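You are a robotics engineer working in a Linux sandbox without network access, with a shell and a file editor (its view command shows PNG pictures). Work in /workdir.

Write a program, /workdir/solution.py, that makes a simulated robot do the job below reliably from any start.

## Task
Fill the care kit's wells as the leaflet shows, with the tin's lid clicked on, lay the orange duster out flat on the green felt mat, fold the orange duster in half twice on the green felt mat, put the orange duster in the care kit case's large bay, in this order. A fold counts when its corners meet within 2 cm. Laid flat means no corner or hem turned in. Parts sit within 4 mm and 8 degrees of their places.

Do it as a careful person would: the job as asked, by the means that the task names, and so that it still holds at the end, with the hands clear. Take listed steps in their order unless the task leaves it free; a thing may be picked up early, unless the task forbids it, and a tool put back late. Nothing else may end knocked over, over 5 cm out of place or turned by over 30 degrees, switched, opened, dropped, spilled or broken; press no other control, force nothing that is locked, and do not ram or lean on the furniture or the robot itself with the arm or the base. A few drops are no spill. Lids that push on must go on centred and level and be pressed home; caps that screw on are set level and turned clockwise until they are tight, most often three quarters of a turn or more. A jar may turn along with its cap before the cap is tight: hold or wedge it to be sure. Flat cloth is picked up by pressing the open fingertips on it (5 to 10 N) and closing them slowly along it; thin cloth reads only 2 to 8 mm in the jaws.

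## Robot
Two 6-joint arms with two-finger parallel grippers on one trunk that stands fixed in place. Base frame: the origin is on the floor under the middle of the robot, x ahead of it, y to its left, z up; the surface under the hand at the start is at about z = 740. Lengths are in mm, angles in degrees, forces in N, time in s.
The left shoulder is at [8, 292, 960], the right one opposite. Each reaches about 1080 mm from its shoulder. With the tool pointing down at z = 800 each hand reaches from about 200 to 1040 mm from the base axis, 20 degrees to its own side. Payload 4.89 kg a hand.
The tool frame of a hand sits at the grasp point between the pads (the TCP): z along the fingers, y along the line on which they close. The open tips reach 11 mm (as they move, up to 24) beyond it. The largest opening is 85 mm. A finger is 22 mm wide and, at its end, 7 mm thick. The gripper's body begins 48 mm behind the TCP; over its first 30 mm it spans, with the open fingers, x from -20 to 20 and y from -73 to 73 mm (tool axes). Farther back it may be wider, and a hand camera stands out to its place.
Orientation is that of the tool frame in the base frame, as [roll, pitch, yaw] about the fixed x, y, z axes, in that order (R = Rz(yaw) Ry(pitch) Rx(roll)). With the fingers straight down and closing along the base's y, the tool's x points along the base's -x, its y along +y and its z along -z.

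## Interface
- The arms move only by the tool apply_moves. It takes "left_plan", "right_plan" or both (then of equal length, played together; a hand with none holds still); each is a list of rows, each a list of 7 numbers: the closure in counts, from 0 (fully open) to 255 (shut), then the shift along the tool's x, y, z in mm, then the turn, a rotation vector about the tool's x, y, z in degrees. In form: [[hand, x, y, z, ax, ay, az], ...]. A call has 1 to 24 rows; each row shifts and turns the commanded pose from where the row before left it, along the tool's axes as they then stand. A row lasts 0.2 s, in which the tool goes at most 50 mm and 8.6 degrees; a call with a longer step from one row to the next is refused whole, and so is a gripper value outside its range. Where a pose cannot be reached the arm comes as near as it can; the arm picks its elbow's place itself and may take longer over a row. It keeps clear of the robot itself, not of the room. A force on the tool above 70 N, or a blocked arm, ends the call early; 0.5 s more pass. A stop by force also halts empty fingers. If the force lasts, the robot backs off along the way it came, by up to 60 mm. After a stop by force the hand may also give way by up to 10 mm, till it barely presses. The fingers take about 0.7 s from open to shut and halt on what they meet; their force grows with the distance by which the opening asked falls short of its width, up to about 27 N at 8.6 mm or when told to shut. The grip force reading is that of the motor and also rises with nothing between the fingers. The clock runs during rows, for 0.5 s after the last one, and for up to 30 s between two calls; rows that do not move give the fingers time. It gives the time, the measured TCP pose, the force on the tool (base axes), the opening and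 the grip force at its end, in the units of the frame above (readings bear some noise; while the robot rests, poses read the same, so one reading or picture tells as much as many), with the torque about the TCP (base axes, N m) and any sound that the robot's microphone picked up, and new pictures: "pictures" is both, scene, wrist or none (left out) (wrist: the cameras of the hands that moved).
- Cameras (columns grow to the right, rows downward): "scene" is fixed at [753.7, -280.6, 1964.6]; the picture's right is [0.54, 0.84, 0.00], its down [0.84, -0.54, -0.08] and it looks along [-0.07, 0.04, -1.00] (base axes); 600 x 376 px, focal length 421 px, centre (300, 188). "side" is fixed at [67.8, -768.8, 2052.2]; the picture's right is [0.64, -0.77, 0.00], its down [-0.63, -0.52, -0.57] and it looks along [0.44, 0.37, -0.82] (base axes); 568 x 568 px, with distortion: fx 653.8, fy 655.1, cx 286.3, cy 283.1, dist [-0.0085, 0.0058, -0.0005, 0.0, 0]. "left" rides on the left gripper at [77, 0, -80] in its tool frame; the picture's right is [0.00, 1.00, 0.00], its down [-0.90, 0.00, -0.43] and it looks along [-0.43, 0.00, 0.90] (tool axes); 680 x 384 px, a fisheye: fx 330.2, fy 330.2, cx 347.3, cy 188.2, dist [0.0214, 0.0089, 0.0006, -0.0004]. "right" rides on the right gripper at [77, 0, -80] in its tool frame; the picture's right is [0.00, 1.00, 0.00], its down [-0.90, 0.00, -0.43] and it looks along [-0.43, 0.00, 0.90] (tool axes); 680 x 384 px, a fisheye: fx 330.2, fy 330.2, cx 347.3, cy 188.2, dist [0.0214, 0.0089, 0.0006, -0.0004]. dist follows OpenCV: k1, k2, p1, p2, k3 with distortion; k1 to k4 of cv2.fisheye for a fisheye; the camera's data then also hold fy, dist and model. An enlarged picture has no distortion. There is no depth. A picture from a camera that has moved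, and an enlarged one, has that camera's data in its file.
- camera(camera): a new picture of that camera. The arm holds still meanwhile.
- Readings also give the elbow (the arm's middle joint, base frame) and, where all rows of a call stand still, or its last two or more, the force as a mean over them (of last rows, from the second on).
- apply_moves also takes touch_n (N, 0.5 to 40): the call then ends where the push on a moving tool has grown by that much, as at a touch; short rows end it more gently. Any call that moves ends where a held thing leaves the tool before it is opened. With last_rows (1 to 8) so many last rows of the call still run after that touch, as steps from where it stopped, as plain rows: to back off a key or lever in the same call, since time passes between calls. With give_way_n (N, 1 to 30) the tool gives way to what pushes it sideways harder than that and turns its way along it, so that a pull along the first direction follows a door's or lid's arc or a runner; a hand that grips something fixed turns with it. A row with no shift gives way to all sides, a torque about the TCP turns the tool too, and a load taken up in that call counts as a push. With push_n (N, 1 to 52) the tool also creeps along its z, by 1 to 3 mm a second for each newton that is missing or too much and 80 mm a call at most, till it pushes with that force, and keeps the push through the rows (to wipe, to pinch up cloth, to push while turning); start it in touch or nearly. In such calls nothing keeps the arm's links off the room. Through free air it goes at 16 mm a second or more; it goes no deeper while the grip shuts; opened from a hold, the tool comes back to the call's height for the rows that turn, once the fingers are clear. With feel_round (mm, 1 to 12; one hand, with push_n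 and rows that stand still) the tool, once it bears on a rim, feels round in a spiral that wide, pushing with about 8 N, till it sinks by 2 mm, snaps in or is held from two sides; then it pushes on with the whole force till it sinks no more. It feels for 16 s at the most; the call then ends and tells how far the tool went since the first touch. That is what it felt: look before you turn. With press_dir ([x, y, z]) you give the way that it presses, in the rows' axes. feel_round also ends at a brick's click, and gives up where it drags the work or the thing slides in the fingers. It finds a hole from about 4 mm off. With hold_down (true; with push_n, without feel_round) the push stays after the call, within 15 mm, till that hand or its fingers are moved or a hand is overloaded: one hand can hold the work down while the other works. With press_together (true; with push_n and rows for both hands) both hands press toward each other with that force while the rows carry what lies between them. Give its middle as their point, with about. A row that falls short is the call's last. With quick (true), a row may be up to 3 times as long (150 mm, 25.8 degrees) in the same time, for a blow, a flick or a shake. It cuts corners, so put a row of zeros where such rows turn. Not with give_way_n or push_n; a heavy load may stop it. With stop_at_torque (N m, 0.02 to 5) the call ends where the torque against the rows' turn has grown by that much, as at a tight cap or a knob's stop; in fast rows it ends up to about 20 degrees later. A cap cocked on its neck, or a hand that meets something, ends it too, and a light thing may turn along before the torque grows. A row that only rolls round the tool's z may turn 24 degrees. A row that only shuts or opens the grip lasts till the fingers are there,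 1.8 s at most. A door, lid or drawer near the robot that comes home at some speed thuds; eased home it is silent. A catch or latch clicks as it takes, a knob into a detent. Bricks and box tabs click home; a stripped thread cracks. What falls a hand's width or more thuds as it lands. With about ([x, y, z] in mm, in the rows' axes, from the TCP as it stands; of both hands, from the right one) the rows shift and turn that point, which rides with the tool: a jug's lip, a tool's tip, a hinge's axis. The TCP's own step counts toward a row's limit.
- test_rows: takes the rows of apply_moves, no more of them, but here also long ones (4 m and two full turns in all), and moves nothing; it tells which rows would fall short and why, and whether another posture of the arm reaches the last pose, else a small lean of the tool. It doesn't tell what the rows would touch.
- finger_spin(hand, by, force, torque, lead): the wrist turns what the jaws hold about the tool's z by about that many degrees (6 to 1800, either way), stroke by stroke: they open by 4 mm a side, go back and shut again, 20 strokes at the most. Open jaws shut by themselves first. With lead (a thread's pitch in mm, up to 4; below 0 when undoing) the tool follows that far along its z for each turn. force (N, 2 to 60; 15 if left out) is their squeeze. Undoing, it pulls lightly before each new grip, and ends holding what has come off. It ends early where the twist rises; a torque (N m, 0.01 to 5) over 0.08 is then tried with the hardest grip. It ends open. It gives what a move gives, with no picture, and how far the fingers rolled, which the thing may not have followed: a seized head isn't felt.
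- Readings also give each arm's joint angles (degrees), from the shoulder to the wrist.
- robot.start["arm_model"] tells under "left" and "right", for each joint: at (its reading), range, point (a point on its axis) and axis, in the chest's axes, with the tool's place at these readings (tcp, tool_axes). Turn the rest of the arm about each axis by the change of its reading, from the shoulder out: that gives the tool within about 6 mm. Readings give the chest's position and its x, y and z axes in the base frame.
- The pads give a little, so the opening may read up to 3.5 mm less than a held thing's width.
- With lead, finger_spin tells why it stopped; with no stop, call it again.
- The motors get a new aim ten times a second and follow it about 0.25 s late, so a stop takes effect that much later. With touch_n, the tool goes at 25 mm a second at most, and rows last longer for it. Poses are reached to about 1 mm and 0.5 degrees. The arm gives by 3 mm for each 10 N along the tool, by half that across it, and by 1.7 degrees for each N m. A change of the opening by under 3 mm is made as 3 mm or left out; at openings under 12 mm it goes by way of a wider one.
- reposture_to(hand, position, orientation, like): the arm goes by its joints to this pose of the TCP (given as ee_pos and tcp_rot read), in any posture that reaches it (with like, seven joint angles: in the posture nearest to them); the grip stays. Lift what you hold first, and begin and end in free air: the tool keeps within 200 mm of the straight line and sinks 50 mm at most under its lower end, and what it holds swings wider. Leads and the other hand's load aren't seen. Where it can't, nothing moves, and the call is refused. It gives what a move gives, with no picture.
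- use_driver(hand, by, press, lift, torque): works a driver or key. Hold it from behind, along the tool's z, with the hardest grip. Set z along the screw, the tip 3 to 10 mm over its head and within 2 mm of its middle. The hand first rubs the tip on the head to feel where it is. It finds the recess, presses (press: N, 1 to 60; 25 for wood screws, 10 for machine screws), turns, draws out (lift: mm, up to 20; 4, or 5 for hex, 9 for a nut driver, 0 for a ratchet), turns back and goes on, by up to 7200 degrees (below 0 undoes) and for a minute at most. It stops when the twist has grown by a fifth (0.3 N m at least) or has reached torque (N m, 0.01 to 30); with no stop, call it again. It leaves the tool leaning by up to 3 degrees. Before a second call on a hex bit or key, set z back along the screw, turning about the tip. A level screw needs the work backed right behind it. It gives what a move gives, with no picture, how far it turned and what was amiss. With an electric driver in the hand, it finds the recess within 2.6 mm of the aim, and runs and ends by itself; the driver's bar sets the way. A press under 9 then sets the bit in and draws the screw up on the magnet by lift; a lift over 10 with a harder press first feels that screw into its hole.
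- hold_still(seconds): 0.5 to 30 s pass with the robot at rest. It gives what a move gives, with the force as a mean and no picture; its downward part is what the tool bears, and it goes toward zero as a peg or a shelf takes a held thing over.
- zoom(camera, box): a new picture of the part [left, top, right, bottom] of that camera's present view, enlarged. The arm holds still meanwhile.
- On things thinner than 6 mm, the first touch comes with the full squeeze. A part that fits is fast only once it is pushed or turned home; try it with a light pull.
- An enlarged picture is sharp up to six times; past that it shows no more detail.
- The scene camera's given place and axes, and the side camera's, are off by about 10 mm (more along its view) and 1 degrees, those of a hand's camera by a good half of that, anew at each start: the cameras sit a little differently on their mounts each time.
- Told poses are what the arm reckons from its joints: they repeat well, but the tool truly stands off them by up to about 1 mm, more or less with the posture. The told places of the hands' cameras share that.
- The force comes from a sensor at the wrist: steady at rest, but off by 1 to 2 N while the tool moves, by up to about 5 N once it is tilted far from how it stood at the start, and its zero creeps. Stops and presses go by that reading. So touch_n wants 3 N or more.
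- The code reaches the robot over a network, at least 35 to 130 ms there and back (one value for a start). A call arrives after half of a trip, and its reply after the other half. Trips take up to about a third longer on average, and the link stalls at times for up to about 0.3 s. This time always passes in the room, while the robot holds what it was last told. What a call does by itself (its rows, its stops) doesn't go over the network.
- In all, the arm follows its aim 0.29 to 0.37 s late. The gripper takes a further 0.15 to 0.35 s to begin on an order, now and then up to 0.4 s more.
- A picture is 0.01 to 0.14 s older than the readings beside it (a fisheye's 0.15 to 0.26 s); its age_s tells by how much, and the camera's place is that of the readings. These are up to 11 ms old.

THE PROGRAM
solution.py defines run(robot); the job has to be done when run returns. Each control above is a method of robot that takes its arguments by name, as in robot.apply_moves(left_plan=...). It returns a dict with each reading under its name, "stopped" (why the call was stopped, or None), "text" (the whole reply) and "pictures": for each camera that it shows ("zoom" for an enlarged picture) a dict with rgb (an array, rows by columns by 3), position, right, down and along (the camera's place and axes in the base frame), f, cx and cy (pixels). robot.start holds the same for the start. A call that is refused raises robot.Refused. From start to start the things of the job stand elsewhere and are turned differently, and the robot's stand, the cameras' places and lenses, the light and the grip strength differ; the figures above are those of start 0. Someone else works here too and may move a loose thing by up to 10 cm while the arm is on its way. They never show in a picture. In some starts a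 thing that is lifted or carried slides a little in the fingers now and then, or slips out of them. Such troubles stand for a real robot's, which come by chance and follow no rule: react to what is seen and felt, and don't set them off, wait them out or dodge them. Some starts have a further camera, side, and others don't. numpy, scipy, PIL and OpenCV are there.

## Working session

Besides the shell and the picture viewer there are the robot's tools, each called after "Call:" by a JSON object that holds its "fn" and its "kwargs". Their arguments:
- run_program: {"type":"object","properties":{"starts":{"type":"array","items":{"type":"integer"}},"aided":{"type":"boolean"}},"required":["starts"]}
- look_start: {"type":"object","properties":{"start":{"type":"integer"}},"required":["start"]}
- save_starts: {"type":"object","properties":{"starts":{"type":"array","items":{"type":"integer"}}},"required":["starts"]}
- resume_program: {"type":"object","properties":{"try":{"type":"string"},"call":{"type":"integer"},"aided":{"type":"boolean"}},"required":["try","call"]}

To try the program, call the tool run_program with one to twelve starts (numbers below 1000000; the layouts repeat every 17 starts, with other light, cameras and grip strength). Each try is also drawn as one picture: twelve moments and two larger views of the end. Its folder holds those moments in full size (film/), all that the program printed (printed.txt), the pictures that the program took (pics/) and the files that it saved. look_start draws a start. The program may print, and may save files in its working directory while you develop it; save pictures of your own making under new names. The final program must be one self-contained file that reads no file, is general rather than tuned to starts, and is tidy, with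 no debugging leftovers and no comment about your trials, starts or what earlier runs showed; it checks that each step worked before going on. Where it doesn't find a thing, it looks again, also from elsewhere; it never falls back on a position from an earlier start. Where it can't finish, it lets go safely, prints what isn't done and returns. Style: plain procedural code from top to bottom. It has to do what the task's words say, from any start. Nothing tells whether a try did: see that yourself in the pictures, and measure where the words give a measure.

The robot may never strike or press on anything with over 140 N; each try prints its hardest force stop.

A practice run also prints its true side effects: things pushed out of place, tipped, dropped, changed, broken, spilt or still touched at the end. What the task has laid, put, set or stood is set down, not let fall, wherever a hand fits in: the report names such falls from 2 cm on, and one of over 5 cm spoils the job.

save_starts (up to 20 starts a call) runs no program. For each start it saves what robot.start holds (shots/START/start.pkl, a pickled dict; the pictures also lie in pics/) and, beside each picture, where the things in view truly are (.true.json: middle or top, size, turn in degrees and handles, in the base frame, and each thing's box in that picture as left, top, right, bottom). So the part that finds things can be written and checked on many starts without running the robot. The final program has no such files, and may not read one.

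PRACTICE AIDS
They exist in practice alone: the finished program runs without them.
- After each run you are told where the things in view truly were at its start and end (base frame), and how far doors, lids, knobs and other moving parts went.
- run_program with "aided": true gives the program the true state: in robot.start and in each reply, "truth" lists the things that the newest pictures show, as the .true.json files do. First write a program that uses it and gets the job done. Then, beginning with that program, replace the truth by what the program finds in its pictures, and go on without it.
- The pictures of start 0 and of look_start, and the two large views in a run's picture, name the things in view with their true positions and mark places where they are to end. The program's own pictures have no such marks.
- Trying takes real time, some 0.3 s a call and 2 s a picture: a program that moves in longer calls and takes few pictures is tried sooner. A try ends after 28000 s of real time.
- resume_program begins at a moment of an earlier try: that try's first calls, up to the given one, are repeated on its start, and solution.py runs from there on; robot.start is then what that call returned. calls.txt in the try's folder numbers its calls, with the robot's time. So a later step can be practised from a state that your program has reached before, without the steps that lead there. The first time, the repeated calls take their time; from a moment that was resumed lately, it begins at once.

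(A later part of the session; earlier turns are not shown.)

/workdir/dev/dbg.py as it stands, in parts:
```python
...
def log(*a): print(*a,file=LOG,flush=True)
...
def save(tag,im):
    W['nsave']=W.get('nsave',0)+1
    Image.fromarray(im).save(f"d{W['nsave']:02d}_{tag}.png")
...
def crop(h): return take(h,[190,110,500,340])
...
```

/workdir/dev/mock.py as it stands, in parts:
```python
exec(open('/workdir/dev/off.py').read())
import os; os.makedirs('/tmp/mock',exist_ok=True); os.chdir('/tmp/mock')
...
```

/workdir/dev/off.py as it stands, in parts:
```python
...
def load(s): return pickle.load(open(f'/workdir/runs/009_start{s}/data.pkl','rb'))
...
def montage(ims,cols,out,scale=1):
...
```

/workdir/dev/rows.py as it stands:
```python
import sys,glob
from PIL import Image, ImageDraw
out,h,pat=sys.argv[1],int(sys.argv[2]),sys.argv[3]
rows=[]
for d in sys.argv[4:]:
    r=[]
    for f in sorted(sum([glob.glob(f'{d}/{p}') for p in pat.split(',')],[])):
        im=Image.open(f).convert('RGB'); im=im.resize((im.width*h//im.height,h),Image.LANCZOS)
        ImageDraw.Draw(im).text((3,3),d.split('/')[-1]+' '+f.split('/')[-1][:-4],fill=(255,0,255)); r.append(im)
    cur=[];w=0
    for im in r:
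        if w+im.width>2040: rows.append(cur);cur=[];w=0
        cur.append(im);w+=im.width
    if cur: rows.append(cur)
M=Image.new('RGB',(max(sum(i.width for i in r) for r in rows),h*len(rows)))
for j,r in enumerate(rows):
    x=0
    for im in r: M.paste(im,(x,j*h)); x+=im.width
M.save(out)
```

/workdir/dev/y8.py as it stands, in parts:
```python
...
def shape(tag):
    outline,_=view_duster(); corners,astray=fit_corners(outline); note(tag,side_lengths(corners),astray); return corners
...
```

View /workdir/pics/a.png

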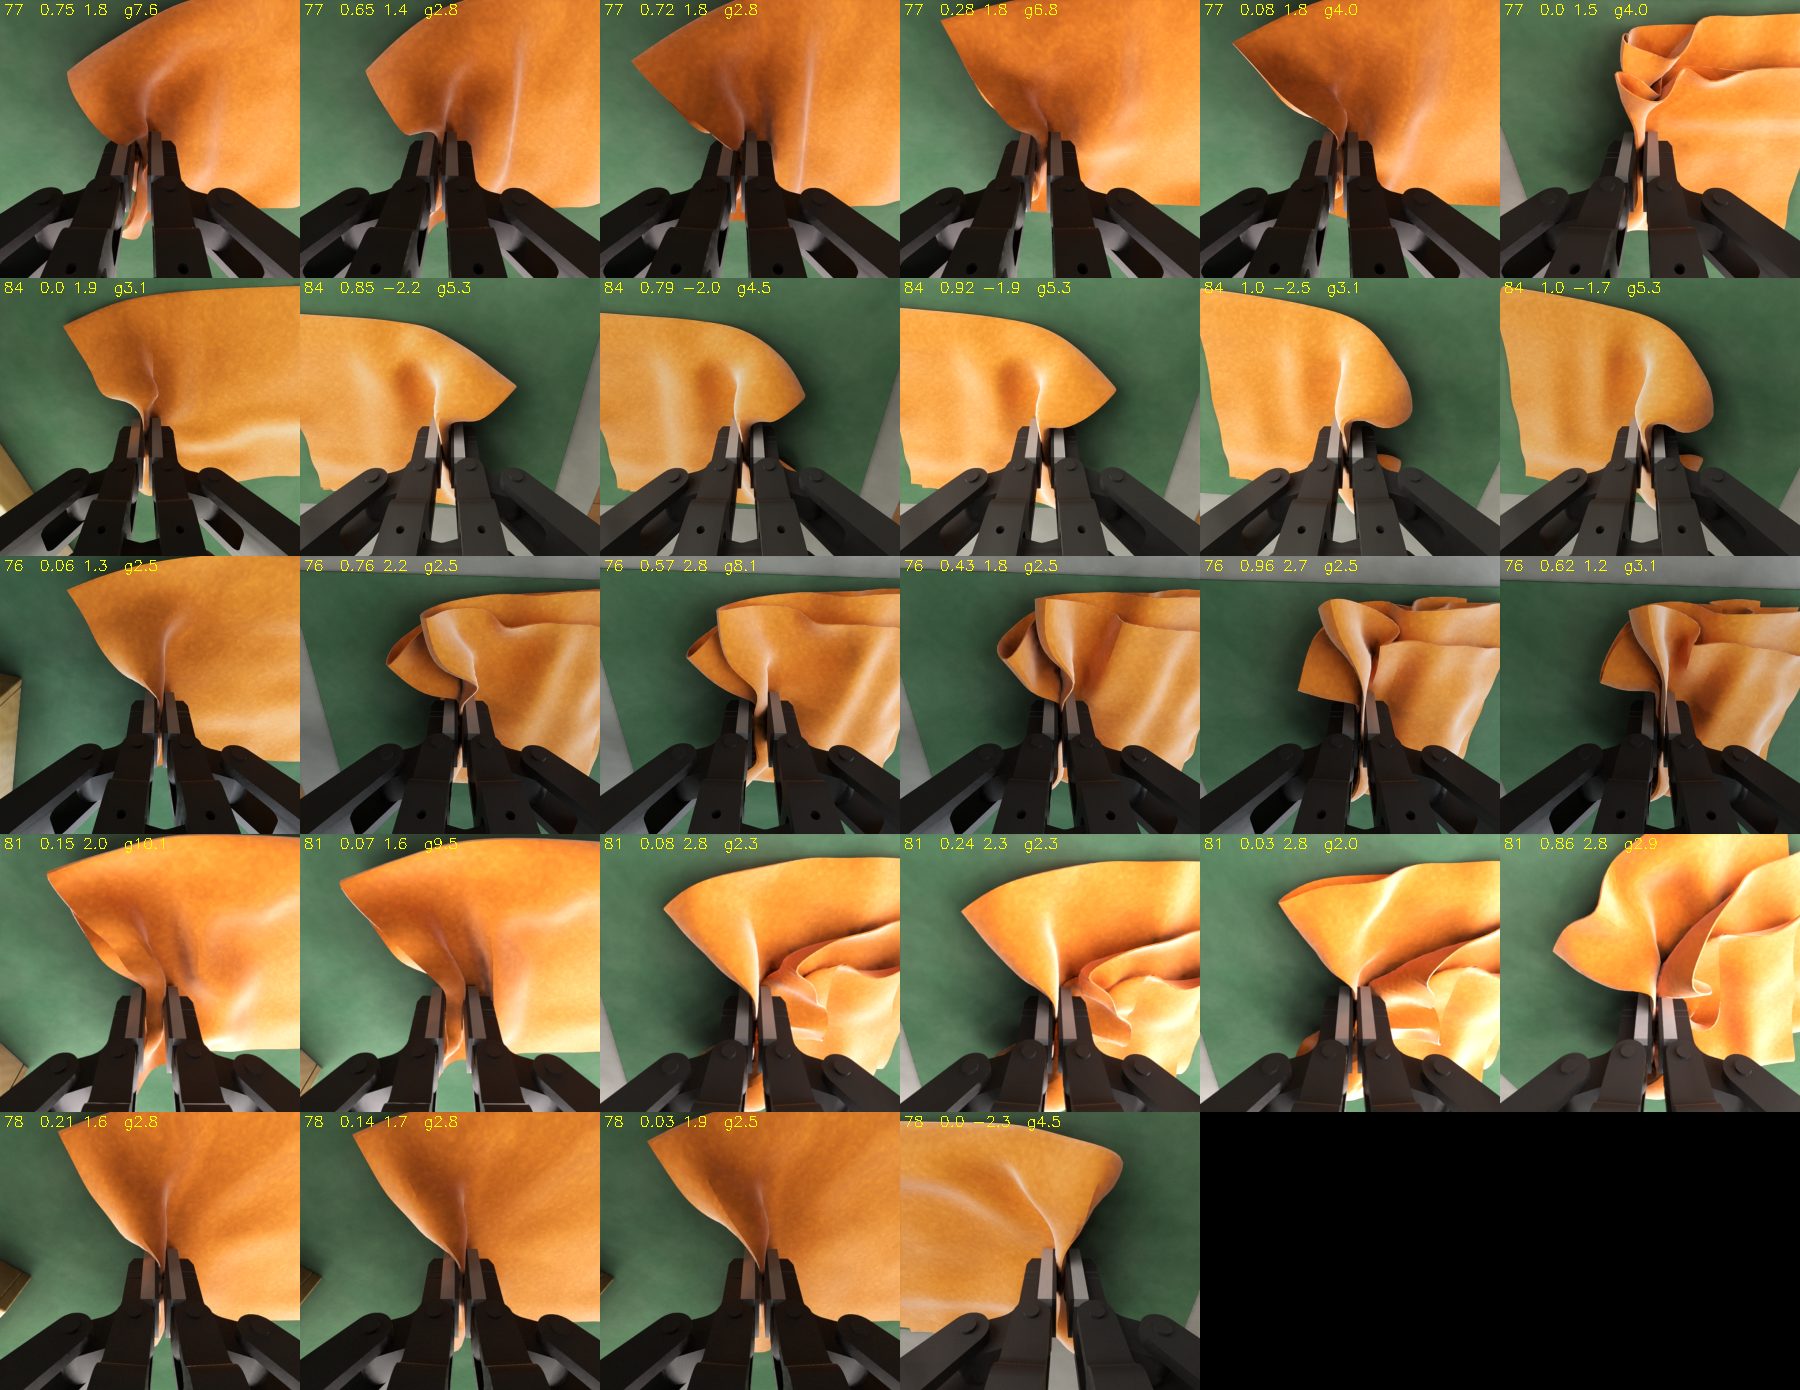

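```bash
cd /workdir; cat > /tmp/d.py <<'E'
import sys,re,ast,glob,numpy as np
for d in sorted(glob.glob('/workdir/runs/066*'))+glob.glob('/workdir/runs/064*'):
    L=open(d+'/log.txt').read().splitlines()
    for i,l in enumerate(L):
        if l.startswith('held'):
            g=[x for x in L[:i] if 'lifted' in x][-1].split()[-1]
            m=[j for j in range(i) if 'measured' in L[j]][-1]
            C=lambda x: np.array(ast.literal_eval(re.search(r'\[\[.*\]\]',x).group(0)),float)
            c0=C(L[m-1]); o=np.argsort(c0[:,1]); top,bot=o[:2],o[2:]
            out=[f'{d[-2:]} held {float(l.split()[1]):.0f} gap {g} L {c0[bot,1].mean()-c0[top,1].mean():.0f}']
            for j in range(i,i+12):
                for k in('laid','released','stroked'):
                    if j<len(L) and f'] {k}' in L[j]:
                        c=C(L[j+1]); r=c[top]-c0[bot].mean(0)*(1,1,0); out.append(f"{k} {r.round().astype(int).tolist()} b{(c[bot]-c0[bot])[:,1].round().astype(int).tolist()}")
            print(' '.join(out))
E
python3 /tmp/d.py; python3 dev/rows.py pics/a.png 200 'd*laid.png,d*released.png,d*stroked.png' runs/066_start{68,69,71,74,76,77,78,81,82,84}; python3 - <<'E'
from PIL import Image
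im=Image.open('/workdir/pics/a.png'); w,h=im.size
M=Image.new('RGB',(w*3,800))
for k in range(h//200): M.paste(im.crop((0,k*200,w,k*200+200)),(k%3*w,k//3*200))
M.save('/workdir/pics/a.png')
E
grep -v "^   cloth\|settle" runs/066_start80/log.txt | tail -14 | cut -c1-170; grep "^   cloth" runs/066_start80/log.txt | cut -c1-150
```

```text
68 held 42 gap 2.3 L 272 laid [[2, -76, 47], [-6, -90, 42]] b[-3, 0] released [[4, -20, 20], [8, -28, 21]] b[-1, 0] stroked [[6, -2, 16], [10, -12, 9]] b[5, 0]
69 held 41 gap 2.5 L 272 laid [[-6, -74, 41], [-4, -76, 37]] b[0, 0] released [[0, -6, 16], [0, -26, 18]] b[0, 0] stroked [[-2, 6, 13], [0, -2, 9]] b[1, 0]
71 held 41 gap 3.3 L 276 laid [[-3, -75, 39], [-8, -83, 31]] b[-2, 0] released [[-3, -4, 9], [2, -25, 16]] b[-2, 0] stroked [[-2, 0, 6], [2, -13, 7]] b[-2, 0]
74 held 41 gap 2.4 L 271 laid [[-10, -88, 35], [-4, -49, 57]] b[0, 0] released [[4, -26, 20], [2, -20, 4]] b[1, 0] stroked [[4, -13, 6], [2, -16, 4]] b[1, 6]
76 held 41 gap 2.5 L 274 laid [[-4, -88, 41], [-2, -86, 34]] b[-1, 0] released [[10, -6, 15], [10, -32, 20]] b[-1, 1] stroked [[12, 2, 8], [14, -18, 6]] b[3, 1]
77 held 46 gap 3.2 L 272 laid [[-26, -95, 31], [-34, -93, 43]] b[0, -1] released [[2, -28, 18], [0, -23, 17]] b[1, -1] stroked [[4, -19, 9], [2, -18, 9]] b[2, 3]
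78 held 49 gap 2.5 L 274 laid [[4, -89, 42], [-4, -94, 40]] b[0, -2] released [[10, -16, 11], [5, -35, 19]] b[0, 1] stroked [[10, -5, 5], [8, -16, 4]] b[0, 2]
81 held 45 gap 9.5 L 274 laid [[-24, -80, 44], [-6, -82, 56]] b[0, -1] released [[-22, -44, 17], [-2, -24, 7]] b[0, -1] stroked [[-18, -34, 12], [-4, -14, 6]] b[0, 7]
82 held 41 gap 2.4 L 270 laid [[-14, -76, 54], [-10, -80, 35]] b[-4, -4] released [[-9, -33, 32], [-7, -33, 27]] b[-5, -4] stroked [[-9, 16, 8], [-6, 13, 14]] b[1, 5]
84 held 42 gap 3.1 L 273 laid [[0, -64, 35], [-4, -68, 44]] b[0, -4] released [[-2, -16, 9], [-11, -2, 8]] b[0, -4] stroked [[1, -5, 8], [-9, 2, 4]] b[0, -3]
10 held 41 gap 2.8 L 273 laid [[-30, -92, 38], [-21, -88, 28]] b[-2, 0] released [[-2, 4, 13], [-6, -22, 24]] b[-1, 0] stroked [[-3, 12, 6], [-3, 8, 8]] b[1, 0]
[1140/575 #324] lowered oil [1.4 0. ] [ 1.2 -2.   8.6] |  | gap 49.3 31.6
[1157/584 #329] proud oil -1.18 1 |  | gap 49.3 0.0
KIT DONE 09:25:27 330 584.9
[1170/589 #334] flat? 0.38 [174.1  88.  292.6 197.2] 29.93 |  | gap 85.3 85.3
[1170/589 #334] hem 0.03 |  | gap 85.3 85.3
[1170/589 #334] corner right 0.78 |  | gap 85.3 85.3
[1208/601 #338] gathered ('right', [-84.0, 7.0, 25.0], 0) |  | gap 85.3 2.0
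[1311/621 #348] flat? 0.43 [279.7 136.4 290.1 137.7] 43.87 |  | gap 85.3 85.3
[1311/621 #348] hem 0.35 |  | gap 85.3 85.3
[1346/632 #352] gathered ('left', [-120.0, 107.0, 27.0], 12) ('right', [-60.0, 4.0, 27.0], 12) |  | gap 2.0 2.4
[1397/640 #355] stretch 30.7 1.0 119.21 203.31 | stopped in row 14 (left hand): the force on the to | gap 2.0 2.4
[1478/652 #360] ahead 18032 |  | gap 2.0 2.4
UNFINISHED the duster isn't found
wall 09:31:57
   cloth  [[-103, 39, 13], [-67, -82, 1], [45, -71, 1], [-32, 6, 1]] open 0.37 top 51.0 sides [128. 114. 110.  79.] diag [186.  96.]
   cloth  [[26, -19, 12], [-94, -36, 1], [-170, 90, 5], [-103, -38, 1]] open 0.42 top 26.0 sides [123. 148. 145. 132.] diag [226.   9.]
   cloth  [[73, -128, 9], [-146, -70, 1], [-145, 150, 17], [-153, -80, 16]] open 0.43 top 46.0 sides [228. 222. 231. 232.] diag [355.  19.]
```

View /workdir/pics/a.png

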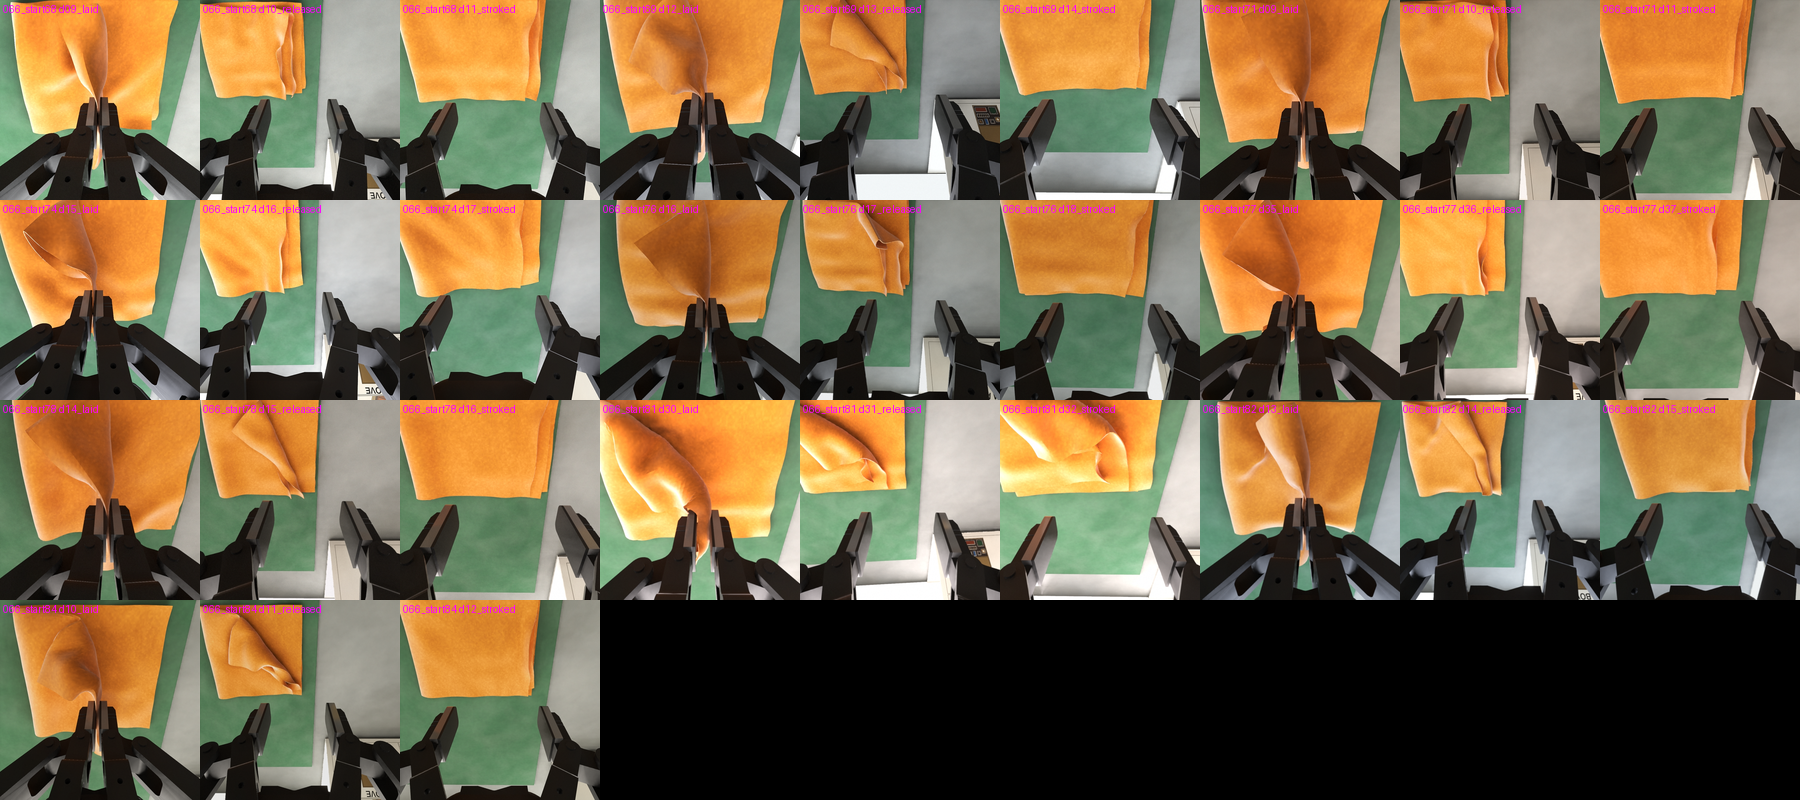

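```bash
cd /workdir; cat > /tmp/e.py <<'E'
exec(open('/workdir/dev/off.py').read())
import re,ast
ims=[]
for s in sys.argv[1:]:
    d=glob.glob(f'/workdir/runs/066_start{s}')[0]
    F=sorted(glob.glob(d+'/d*.png'),key=lambda f:int(re.search(r'/d(\d+)_',f).group(1)))
    top=[f for f in F if '_top' in f][-1]
    for f in [top]+F[-5:-1]:
        im=np.array(Image.open(f).convert('RGB'))
        if im.shape[1]>600: im=im[:,130:550]
        im=cv2.resize(im,(300,278),interpolation=cv2.INTER_AREA)
        cv2.putText(im,f"{s} {f.split('/')[-1]}",(3,14),0,0.5,(255,255,0),1); ims.append(im)
    L=open(d+'/log.txt').read().splitlines()
    i=[k for k,l in enumerate(L) if 'measured' in l][-1]
    print(s)
    for l in L[i-1:]:
        if l.startswith('   cloth'):
            c=np.array(ast.literal_eval(re.search(r'\[\[.*\]\]',l).group(0)),float); print('    ',p.split(']')[1][:14],(c-c.mean(0)).round().astype(int).tolist(),round(max(np.linalg.norm(a-b) for a in c for b in c)),c[:,2].mean())
        else: p=l
        p=p if 'p' in dir() else ''
montage(ims,5,'a.png')
E
sed -i 's/^ims=\[\]/ims=[]; p="]"/' /tmp/e.py; python3 /tmp/e.py 74 69 82 77 71
```

```text
74
      [[-3, 16, -2], [1, -10, 1], [3, -8, 3], [0, 2, -2]] 26 3.0
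      caught 0.11 - [[-4, 15, -1], [2, -10, 1], [4, -7, 2], [-1, 2, -1]] 26 2.25
      over bay |  | [[-13, -54, -23], [23, 46, 21], [38, 48, 23], [-49, -38, -21]] 130 21.0
      in bay |  | g [[19, -99, 4], [-8, 82, -5], [-7, 89, -4], [-5, -72, 4]] 190 9.75
      bay |  | gap  [[19, -100, 3], [-7, 83, -5], [-7, 90, -1], [-5, -72, 4]] 192 10.25
69Traceback (most recent call last):
  File "/tmp/e.py", line 18, in <module>
    c=np.array(ast.literal_eval(re.search(r'\[\[.*\]\]',l).group(0)),float); print('    ',p.split(']')[1][:14],(c-c.mean(0)).round().astype(int).tolist(),round(max(np.linalg.norm(a-b) for a in c for b in c)),c[:,2].mean())
                                                                                          ~~~~~~~~~~~~^^^
IndexError: list index out of range
```

View /workdir/pics/a.png

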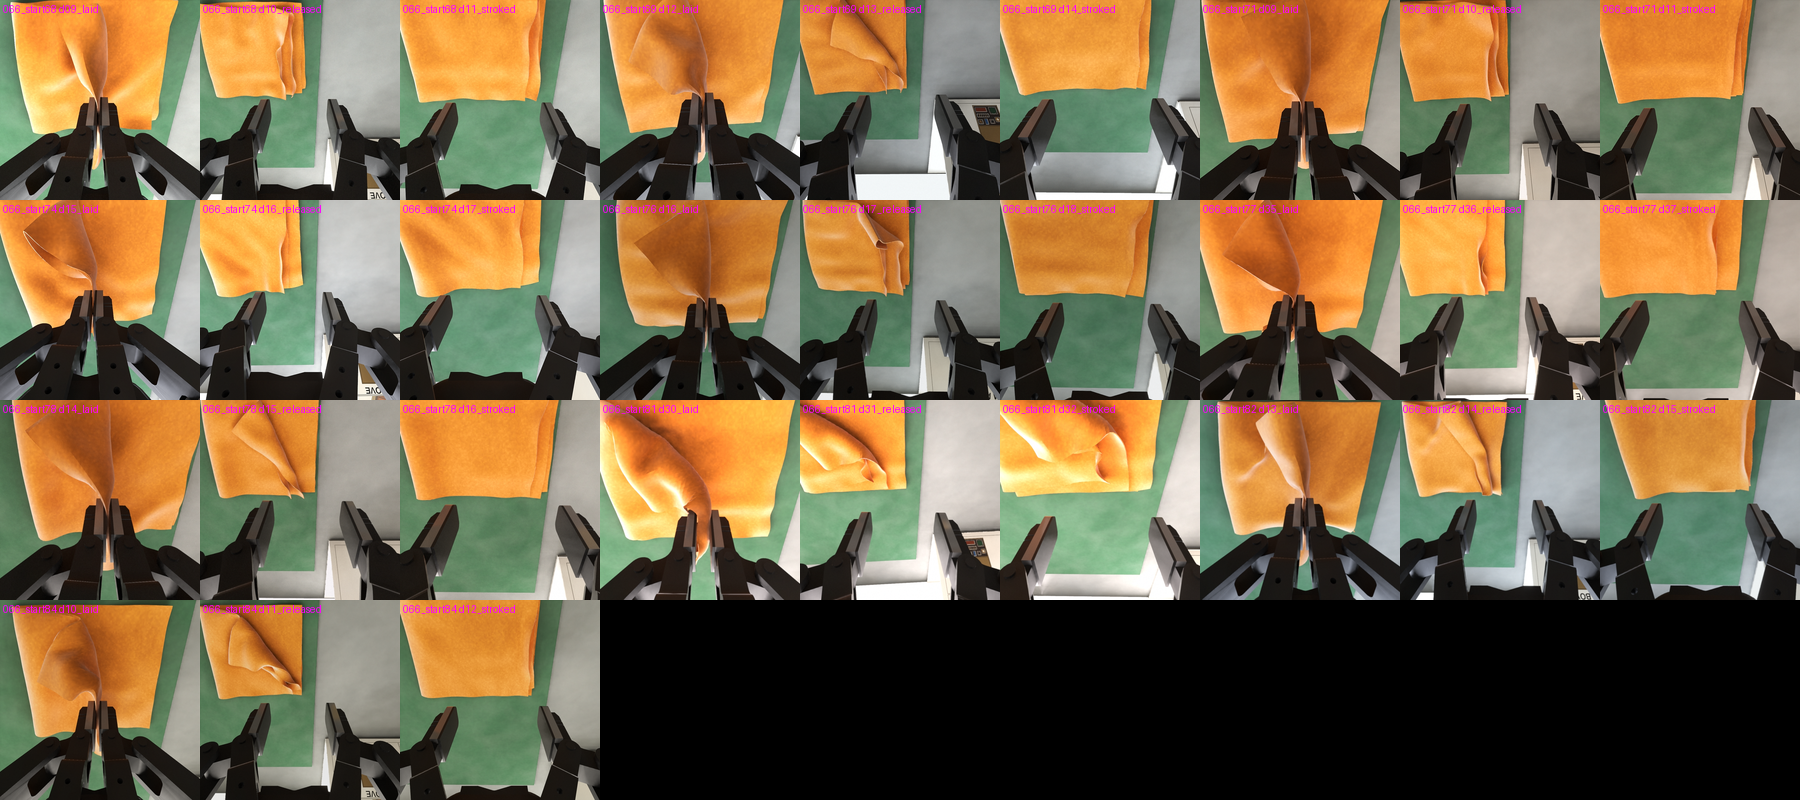

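```bash
cd /workdir; sed -i 's/^    print(s)/    print(s); p="]"/' /tmp/e.py; python3 /tmp/e.py 74 69 82 77 71
```

```text
74
      [[-3, 16, -2], [1, -10, 1], [3, -8, 3], [0, 2, -2]] 26 3.0
      caught 0.11 - [[-4, 15, -1], [2, -10, 1], [4, -7, 2], [-1, 2, -1]] 26 2.25
      over bay |  | [[-13, -54, -23], [23, 46, 21], [38, 48, 23], [-49, -38, -21]] 130 21.0
      in bay |  | g [[19, -99, 4], [-8, 82, -5], [-7, 89, -4], [-5, -72, 4]] 190 9.75
      bay |  | gap  [[19, -100, 3], [-7, 83, -5], [-7, 90, -1], [-5, -72, 4]] 192 10.25
69
      [[-1, 5, 7], [1, -4, 3], [1, 3, -5], [0, -5, -4]] 15 6.25
      caught 0.0 -2 [[0, 6, 8], [-1, -6, 2], [0, 4, -5], [1, -4, -4]] 16 6.25
      over bay |  | [[13, -11, 4], [8, -11, 17], [-12, 13, -14], [-9, 8, -8]] 44 21.75
      in bay |  | g [[9, 4, 7], [-2, 15, 3], [-4, -12, -6], [-4, -7, -4]] 29 11.0
      bay |  | gap  [[9, 4, 8], [-2, 14, 4], [-4, -12, -6], [-4, -7, -4]] 28 11.5
82
      [[-6, 7, 2], [-3, 4, 8], [3, -3, -5], [6, -9, -4]] 21 6.25
      caught 0.04 2 [[-5, 8, 3], [-4, 3, 7], [3, -2, -5], [7, -8, -5]] 22 6.0
      CATCH AGAIN | [[-7, 8, 2], [-6, 3, 6], [5, -3, -5], [9, -8, -4]] 23 5.75
      caught 0.04 2 [[-9, 10, 2], [-4, 0, 9], [4, -2, -6], [9, -7, -6]] 26 6.75
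      over bay |  | [[-8, 13, 14], [2, 11, 10], [3, -15, -14], [3, -9, -10]] 41 29.0
      in bay |  | g [[-17, -9, 2], [-4, -6, 4], [11, 8, -4], [10, 6, -2]] 33 9.0
      bay |  | gap  [[-17, -9, 2], [-4, -6, 4], [11, 8, -4], [10, 6, -2]] 33 9.5
77
      [[2, -11, 2], [-1, 8, -4], [-1, 13, -2], [0, -10, 2]] 25 6.5
      caught 0.0 1. [[2, -11, 2], [-2, 8, -4], [0, 13, -2], [0, -10, 2]] 25 5.5
      CATCH AGAIN | [[8, -15, 2], [-8, 9, -3], [-2, 15, -2], [2, -10, 3]] 32 5.0
      caught 0.01 2 [[8, -13, 1], [-10, 9, -2], [-2, 15, -1], [4, -10, 2]] 29 4.0
      over bay |  | [[16, 13, 8], [-16, -23, -8], [-15, 5, -2], [15, 5, 2]] 51 28.5
      in bay |  | g [[5, -7, 3], [5, 4, -1], [-12, 10, -5], [3, -7, 3]] 25 11.0
      bay |  | gap  [[4, -8, 4], [4, 5, -2], [-12, 11, -6], [3, -7, 3]] 27 11.75
71
      [[-1, 7, -3], [2, -1, -3], [-2, 4, 2], [2, -9, 3]] 17 3.75
      caught 0.0 2. [[-6, 8, -3], [2, 0, -3], [-1, 4, 5], [6, -12, 1]] 24 4.0
      over bay |  | [[-7, 4, 0], [-7, 0, -2], [3, 4, 2], [10, -10, -1]] 22 42.75
      in bay |  | g [[-3, 5, -2], [0, 1, -2], [-4, 4, 2], [7, -11, 1]] 19 8.75
      bay |  | gap  [[-3, 5, -4], [0, 2, -4], [-3, 3, 5], [7, -11, 2]] 20 10.75
```

View /workdir/pics/a.png

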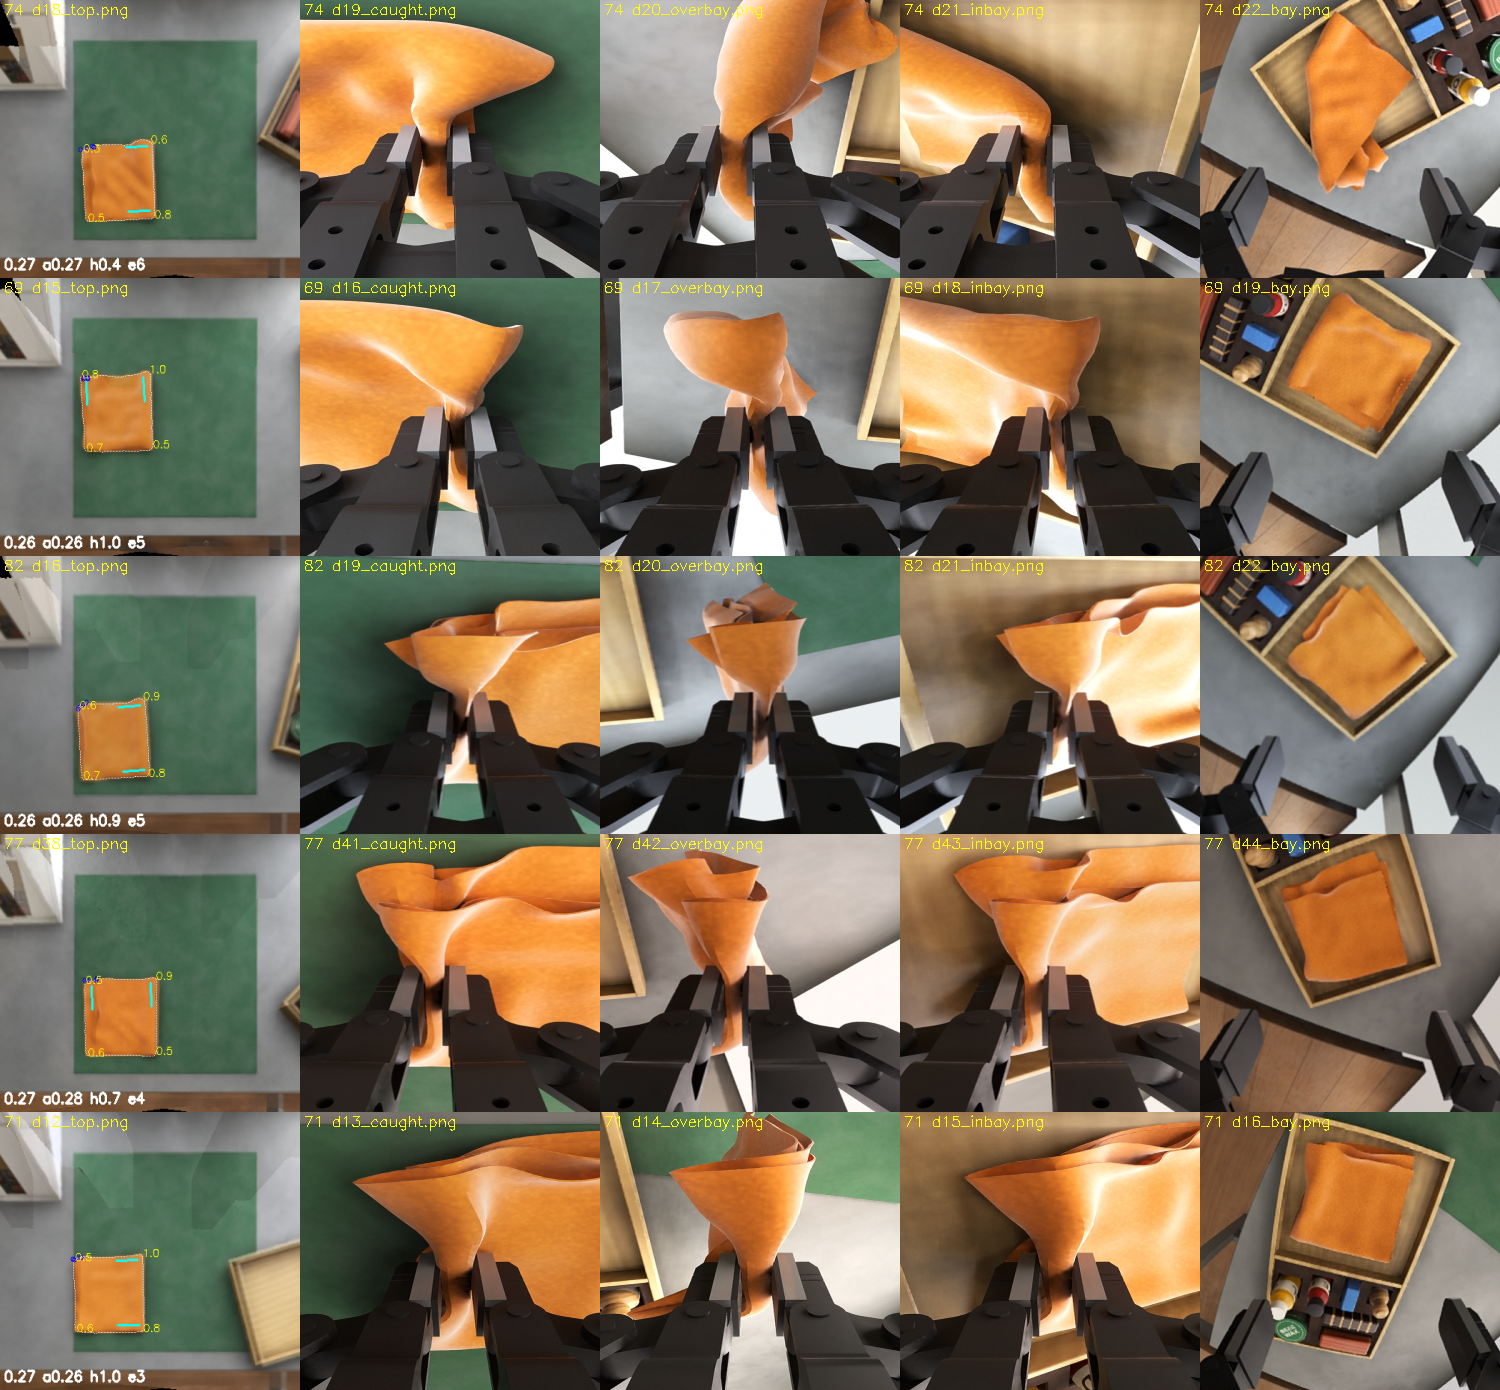

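```bash
cd /workdir; python3 - <<'E'
import glob,re
from PIL import Image, ImageDraw
ims=[]
for d in sorted(glob.glob('runs/066*')):
    L=open(d+'/log.txt').read().splitlines()
    F=sorted(glob.glob(d+'/d*_top.png'),key=lambda f:int(re.search(r'/d(\d+)_',f).group(1)))
    tops=[i for i,l in enumerate(L) if l.startswith('   cloth  ') and i+1<len(L) and ('flat?' in L[i+1] or 'measured' in L[i+1] or 'slid' in ''.join(L[i+1:i+2]))]
    for i,l in enumerate(L):
        if '] fold 1' in l:
            j=[k for k in range(i) if 'flat?' in L[k]][-1]
            print(d[-2:],L[j-1][9:150],L[j].split('flat?')[1].split('|')[0])
    import pickle
    for f in F:
        n=re.search(r'/d(\d+)_',f).group(1); t=pickle.load(open(f'{d}/view{n}.pkl','rb'))['truth']
        if t['lies_open']>=0.93:
            im=Image.open(f).convert('RGB').crop((60,60,340,341)); ImageDraw.Draw(im).text((3,3),d[-2:]+' '+n,fill=(255,0,255)); ims.append(im)
M=Image.new('RGB',(280*7,281*(-(-len(ims)//7))))
for k,i in enumerate(ims): M.paste(i,(k%7*280,k//7*281))
M.save('pics/a.png')
E
grep -v "^   cloth" runs/066_start72/log.txt | grep "lid\|room" | cut -c1-120 | head -16
```

```text
68  [[-181, 165, 2], [-181, -104, 5], [90, -109, 1], [91, 162, 8]] open 0.98 top 9.0 sides [270. 272. 272. 273.] diag [387. 382.]  1.01 [274.1 265.5 274.6 272.9] 5.45 
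69  [[114, -103, 1], [-163, -111, 3], [-176, 154, 11], [92, 162, 1]] open 0.98 top 11.0 sides [278. 266. 269. 267.] diag [389. 375.]  1.0 [270.3 271.7 268.  271.1] 5.07 
71  [[-176, 174, 1], [100, 158, 1], [92, -111, 2], [-184, -99, 1]] open 0.99 top 7.0 sides [277. 270. 277. 274.] diag [393. 384.]  1.02 [274.2 268.7 276.2 273.2] 5.36 
74  [[113, 153, 1], [89, -107, 6], [-181, -93, 1], [-155, 172, 1]] open 0.96 top 10.0 sides [262. 271. 267. 270.] diag [385. 372.]  0.99 [273.4 263.4 270.9 267.4] 6.54 
76  [[94, 164, 8], [-179, 164, 2], [-178, -110, 1], [94, -106, 1]] open 1.0 top 8.0 sides [274. 275. 273. 271.] diag [388. 385.]  1.02 [276.  274.1 268.7 274.4] 8.26 
76  [[-176, 167, 1], [96, 161, 1], [91, -111, 1], [-183, -104, 1]] open 0.99 top 7.0 sides [273. 273. 275. 272.] diag [387. 386.]  1.02 [272.7 272.1 271.7 276.4] 5.21 
77  [[115, 157, 1], [98, -110, 1], [-174, -97, 6], [-159, 169, 1]] open 0.98 top 9.0 sides [269. 273. 267. 275.] diag [386. 381.]  1.01 [275.  265.2 270.6 276.2] 5.33 
77  [[-175, -114, 3], [-182, 155, 1], [90, 168, 1], [99, -102, 1]] open 1.0 top 9.0 sides [270. 273. 271. 275.] diag [388. 382.]  1.03 [275.5 275.5 270.1 275.2] 6.52 
78  [[112, -102, 1], [-164, -115, 1], [-172, 158, 2], [99, 166, 3]] open 0.99 top 6.0 sides [277. 274. 272. 269.] diag [386. 386.]  1.02 [276.  271.7 267.4 275.1] 6.98 
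81  [[96, -108, 3], [-177, -111, 1], [-180, 164, 2], [88, 157, 12]] open 0.98 top 12.0 sides [274. 276. 269. 266.] diag [389. 378.]  1.0 [271.8 269.2 266.1 274.7] 7.49 
81  [[-154, -82, 1], [110, -85, 2], [118, 189, 0], [-155, 186, 0]] open 0.99 top 7.0 sides [265. 275. 274. 269.] diag [385. 380.]  0.99 [266.  269.9 271.4 271.1] 10.52 
82  [[90, -111, 2], [-182, -96, 2], [-169, 148, 1], [101, 159, 3]] open 0.98 top 13.0 sides [273. 245. 271. 271.] diag [368. 382.]  1.0 [277.  275.  265.6 260.3] 7.29 
84  [[-177, -101, 1], [-162, 172, 1], [113, 158, 5], [93, -107, 14]] open 1.0 top 14.0 sides [274. 276. 267. 271.] diag [390. 380.]  1.02 [275.8 269.2 273.6 274.8] 4.54 
84  [[146, -92, 6], [86, 170, 4], [-179, 123, 1], [-122, -144, 2]] open 0.98 top 8.0 sides [270. 270. 274. 274.] diag [391. 378.]  1.01 [275.4 273.4 266.9 271.6] 4.29 
[123/60 #40] survey lid 0.01 [ 848.8 -302.2  742. ] |  | gap 85.2 85.2 | true [759.0, 12.0, 746.0] -176.0 3
[140/60 #40] room 90.57 8 |  | gap 85.2 85.2
[405/195 #113] inspect lid -0.34 [ 831.5 -327.1  742. ] |  | gap 69.6 84.8 | true [759.0, 12.0, 746.0] -176.0 3
[412/199 #116] fallen lid -0.38 [1027.3 -289.2  742. ] [0. 0. 1.] |  | gap 69.6 84.8 | true [759.0, 12.0, 746.0] -176.0 
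[440/212 #127] survey lid 0.05 [ 848.4 -301.8  742. ] |  | gap 69.6 84.8 | true [759.0, 12.0, 746.0] -176.0 3
[454/212 #127] room 88.66 7 |  | gap 69.6 84.8
[478/231 #130] inspect lid 0.17 [ 982.4 -210.8  742. ] |  | gap 69.6 84.8 | true [759.0, 12.0, 746.0] -176.0 3
[484/234 #132] inspect lid -0.34 [1029.2 -285.8  742. ] |  | gap 69.6 84.8 | true [759.0, 12.0, 746.0] -176.0 3
[498/242 #136] fallen lid -1.0 [ 982.4 -210.8  742. ] [0. 0. 1.] |  | gap 85.2 84.8 | true [759.0, 12.0, 746.0] -176.0 3
[522/253 #146] survey lid 0.03 [ 848.8 -302.2  742. ] |  | gap 85.2 84.8 | true [759.0, 12.0, 746.0] -176.0 3
[534/253 #146] room 91.7 7 |  | gap 85.2 84.8
[557/271 #149] inspect lid -0.34 [ 830.8 -326.   742. ] |  | gap 85.2 84.8 | true [759.0, 12.0, 746.0] -176.0 3
[563/274 #152] fallen lid -0.34 [ 830.8 -326.7  742. ] [0. 0. 1.] |  | gap 85.2 84.8 | true [759.0, 12.0, 746.0] -176.0 
[596/287 #163] survey lid 0.06 [ 849.3 -303.6  742. ] |  | gap 85.2 84.8 | true [759.0, 12.0, 746.0] -176.0 3
[612/287 #163] room 91.68 7 |  | gap 85.2 84.8
[636/307 #166] inspect lid 0.17 [ 986.3 -211.6  742. ] |  | gap 85.2 84.8 | true [759.0, 12.0, 746.0] -176.0 3
```

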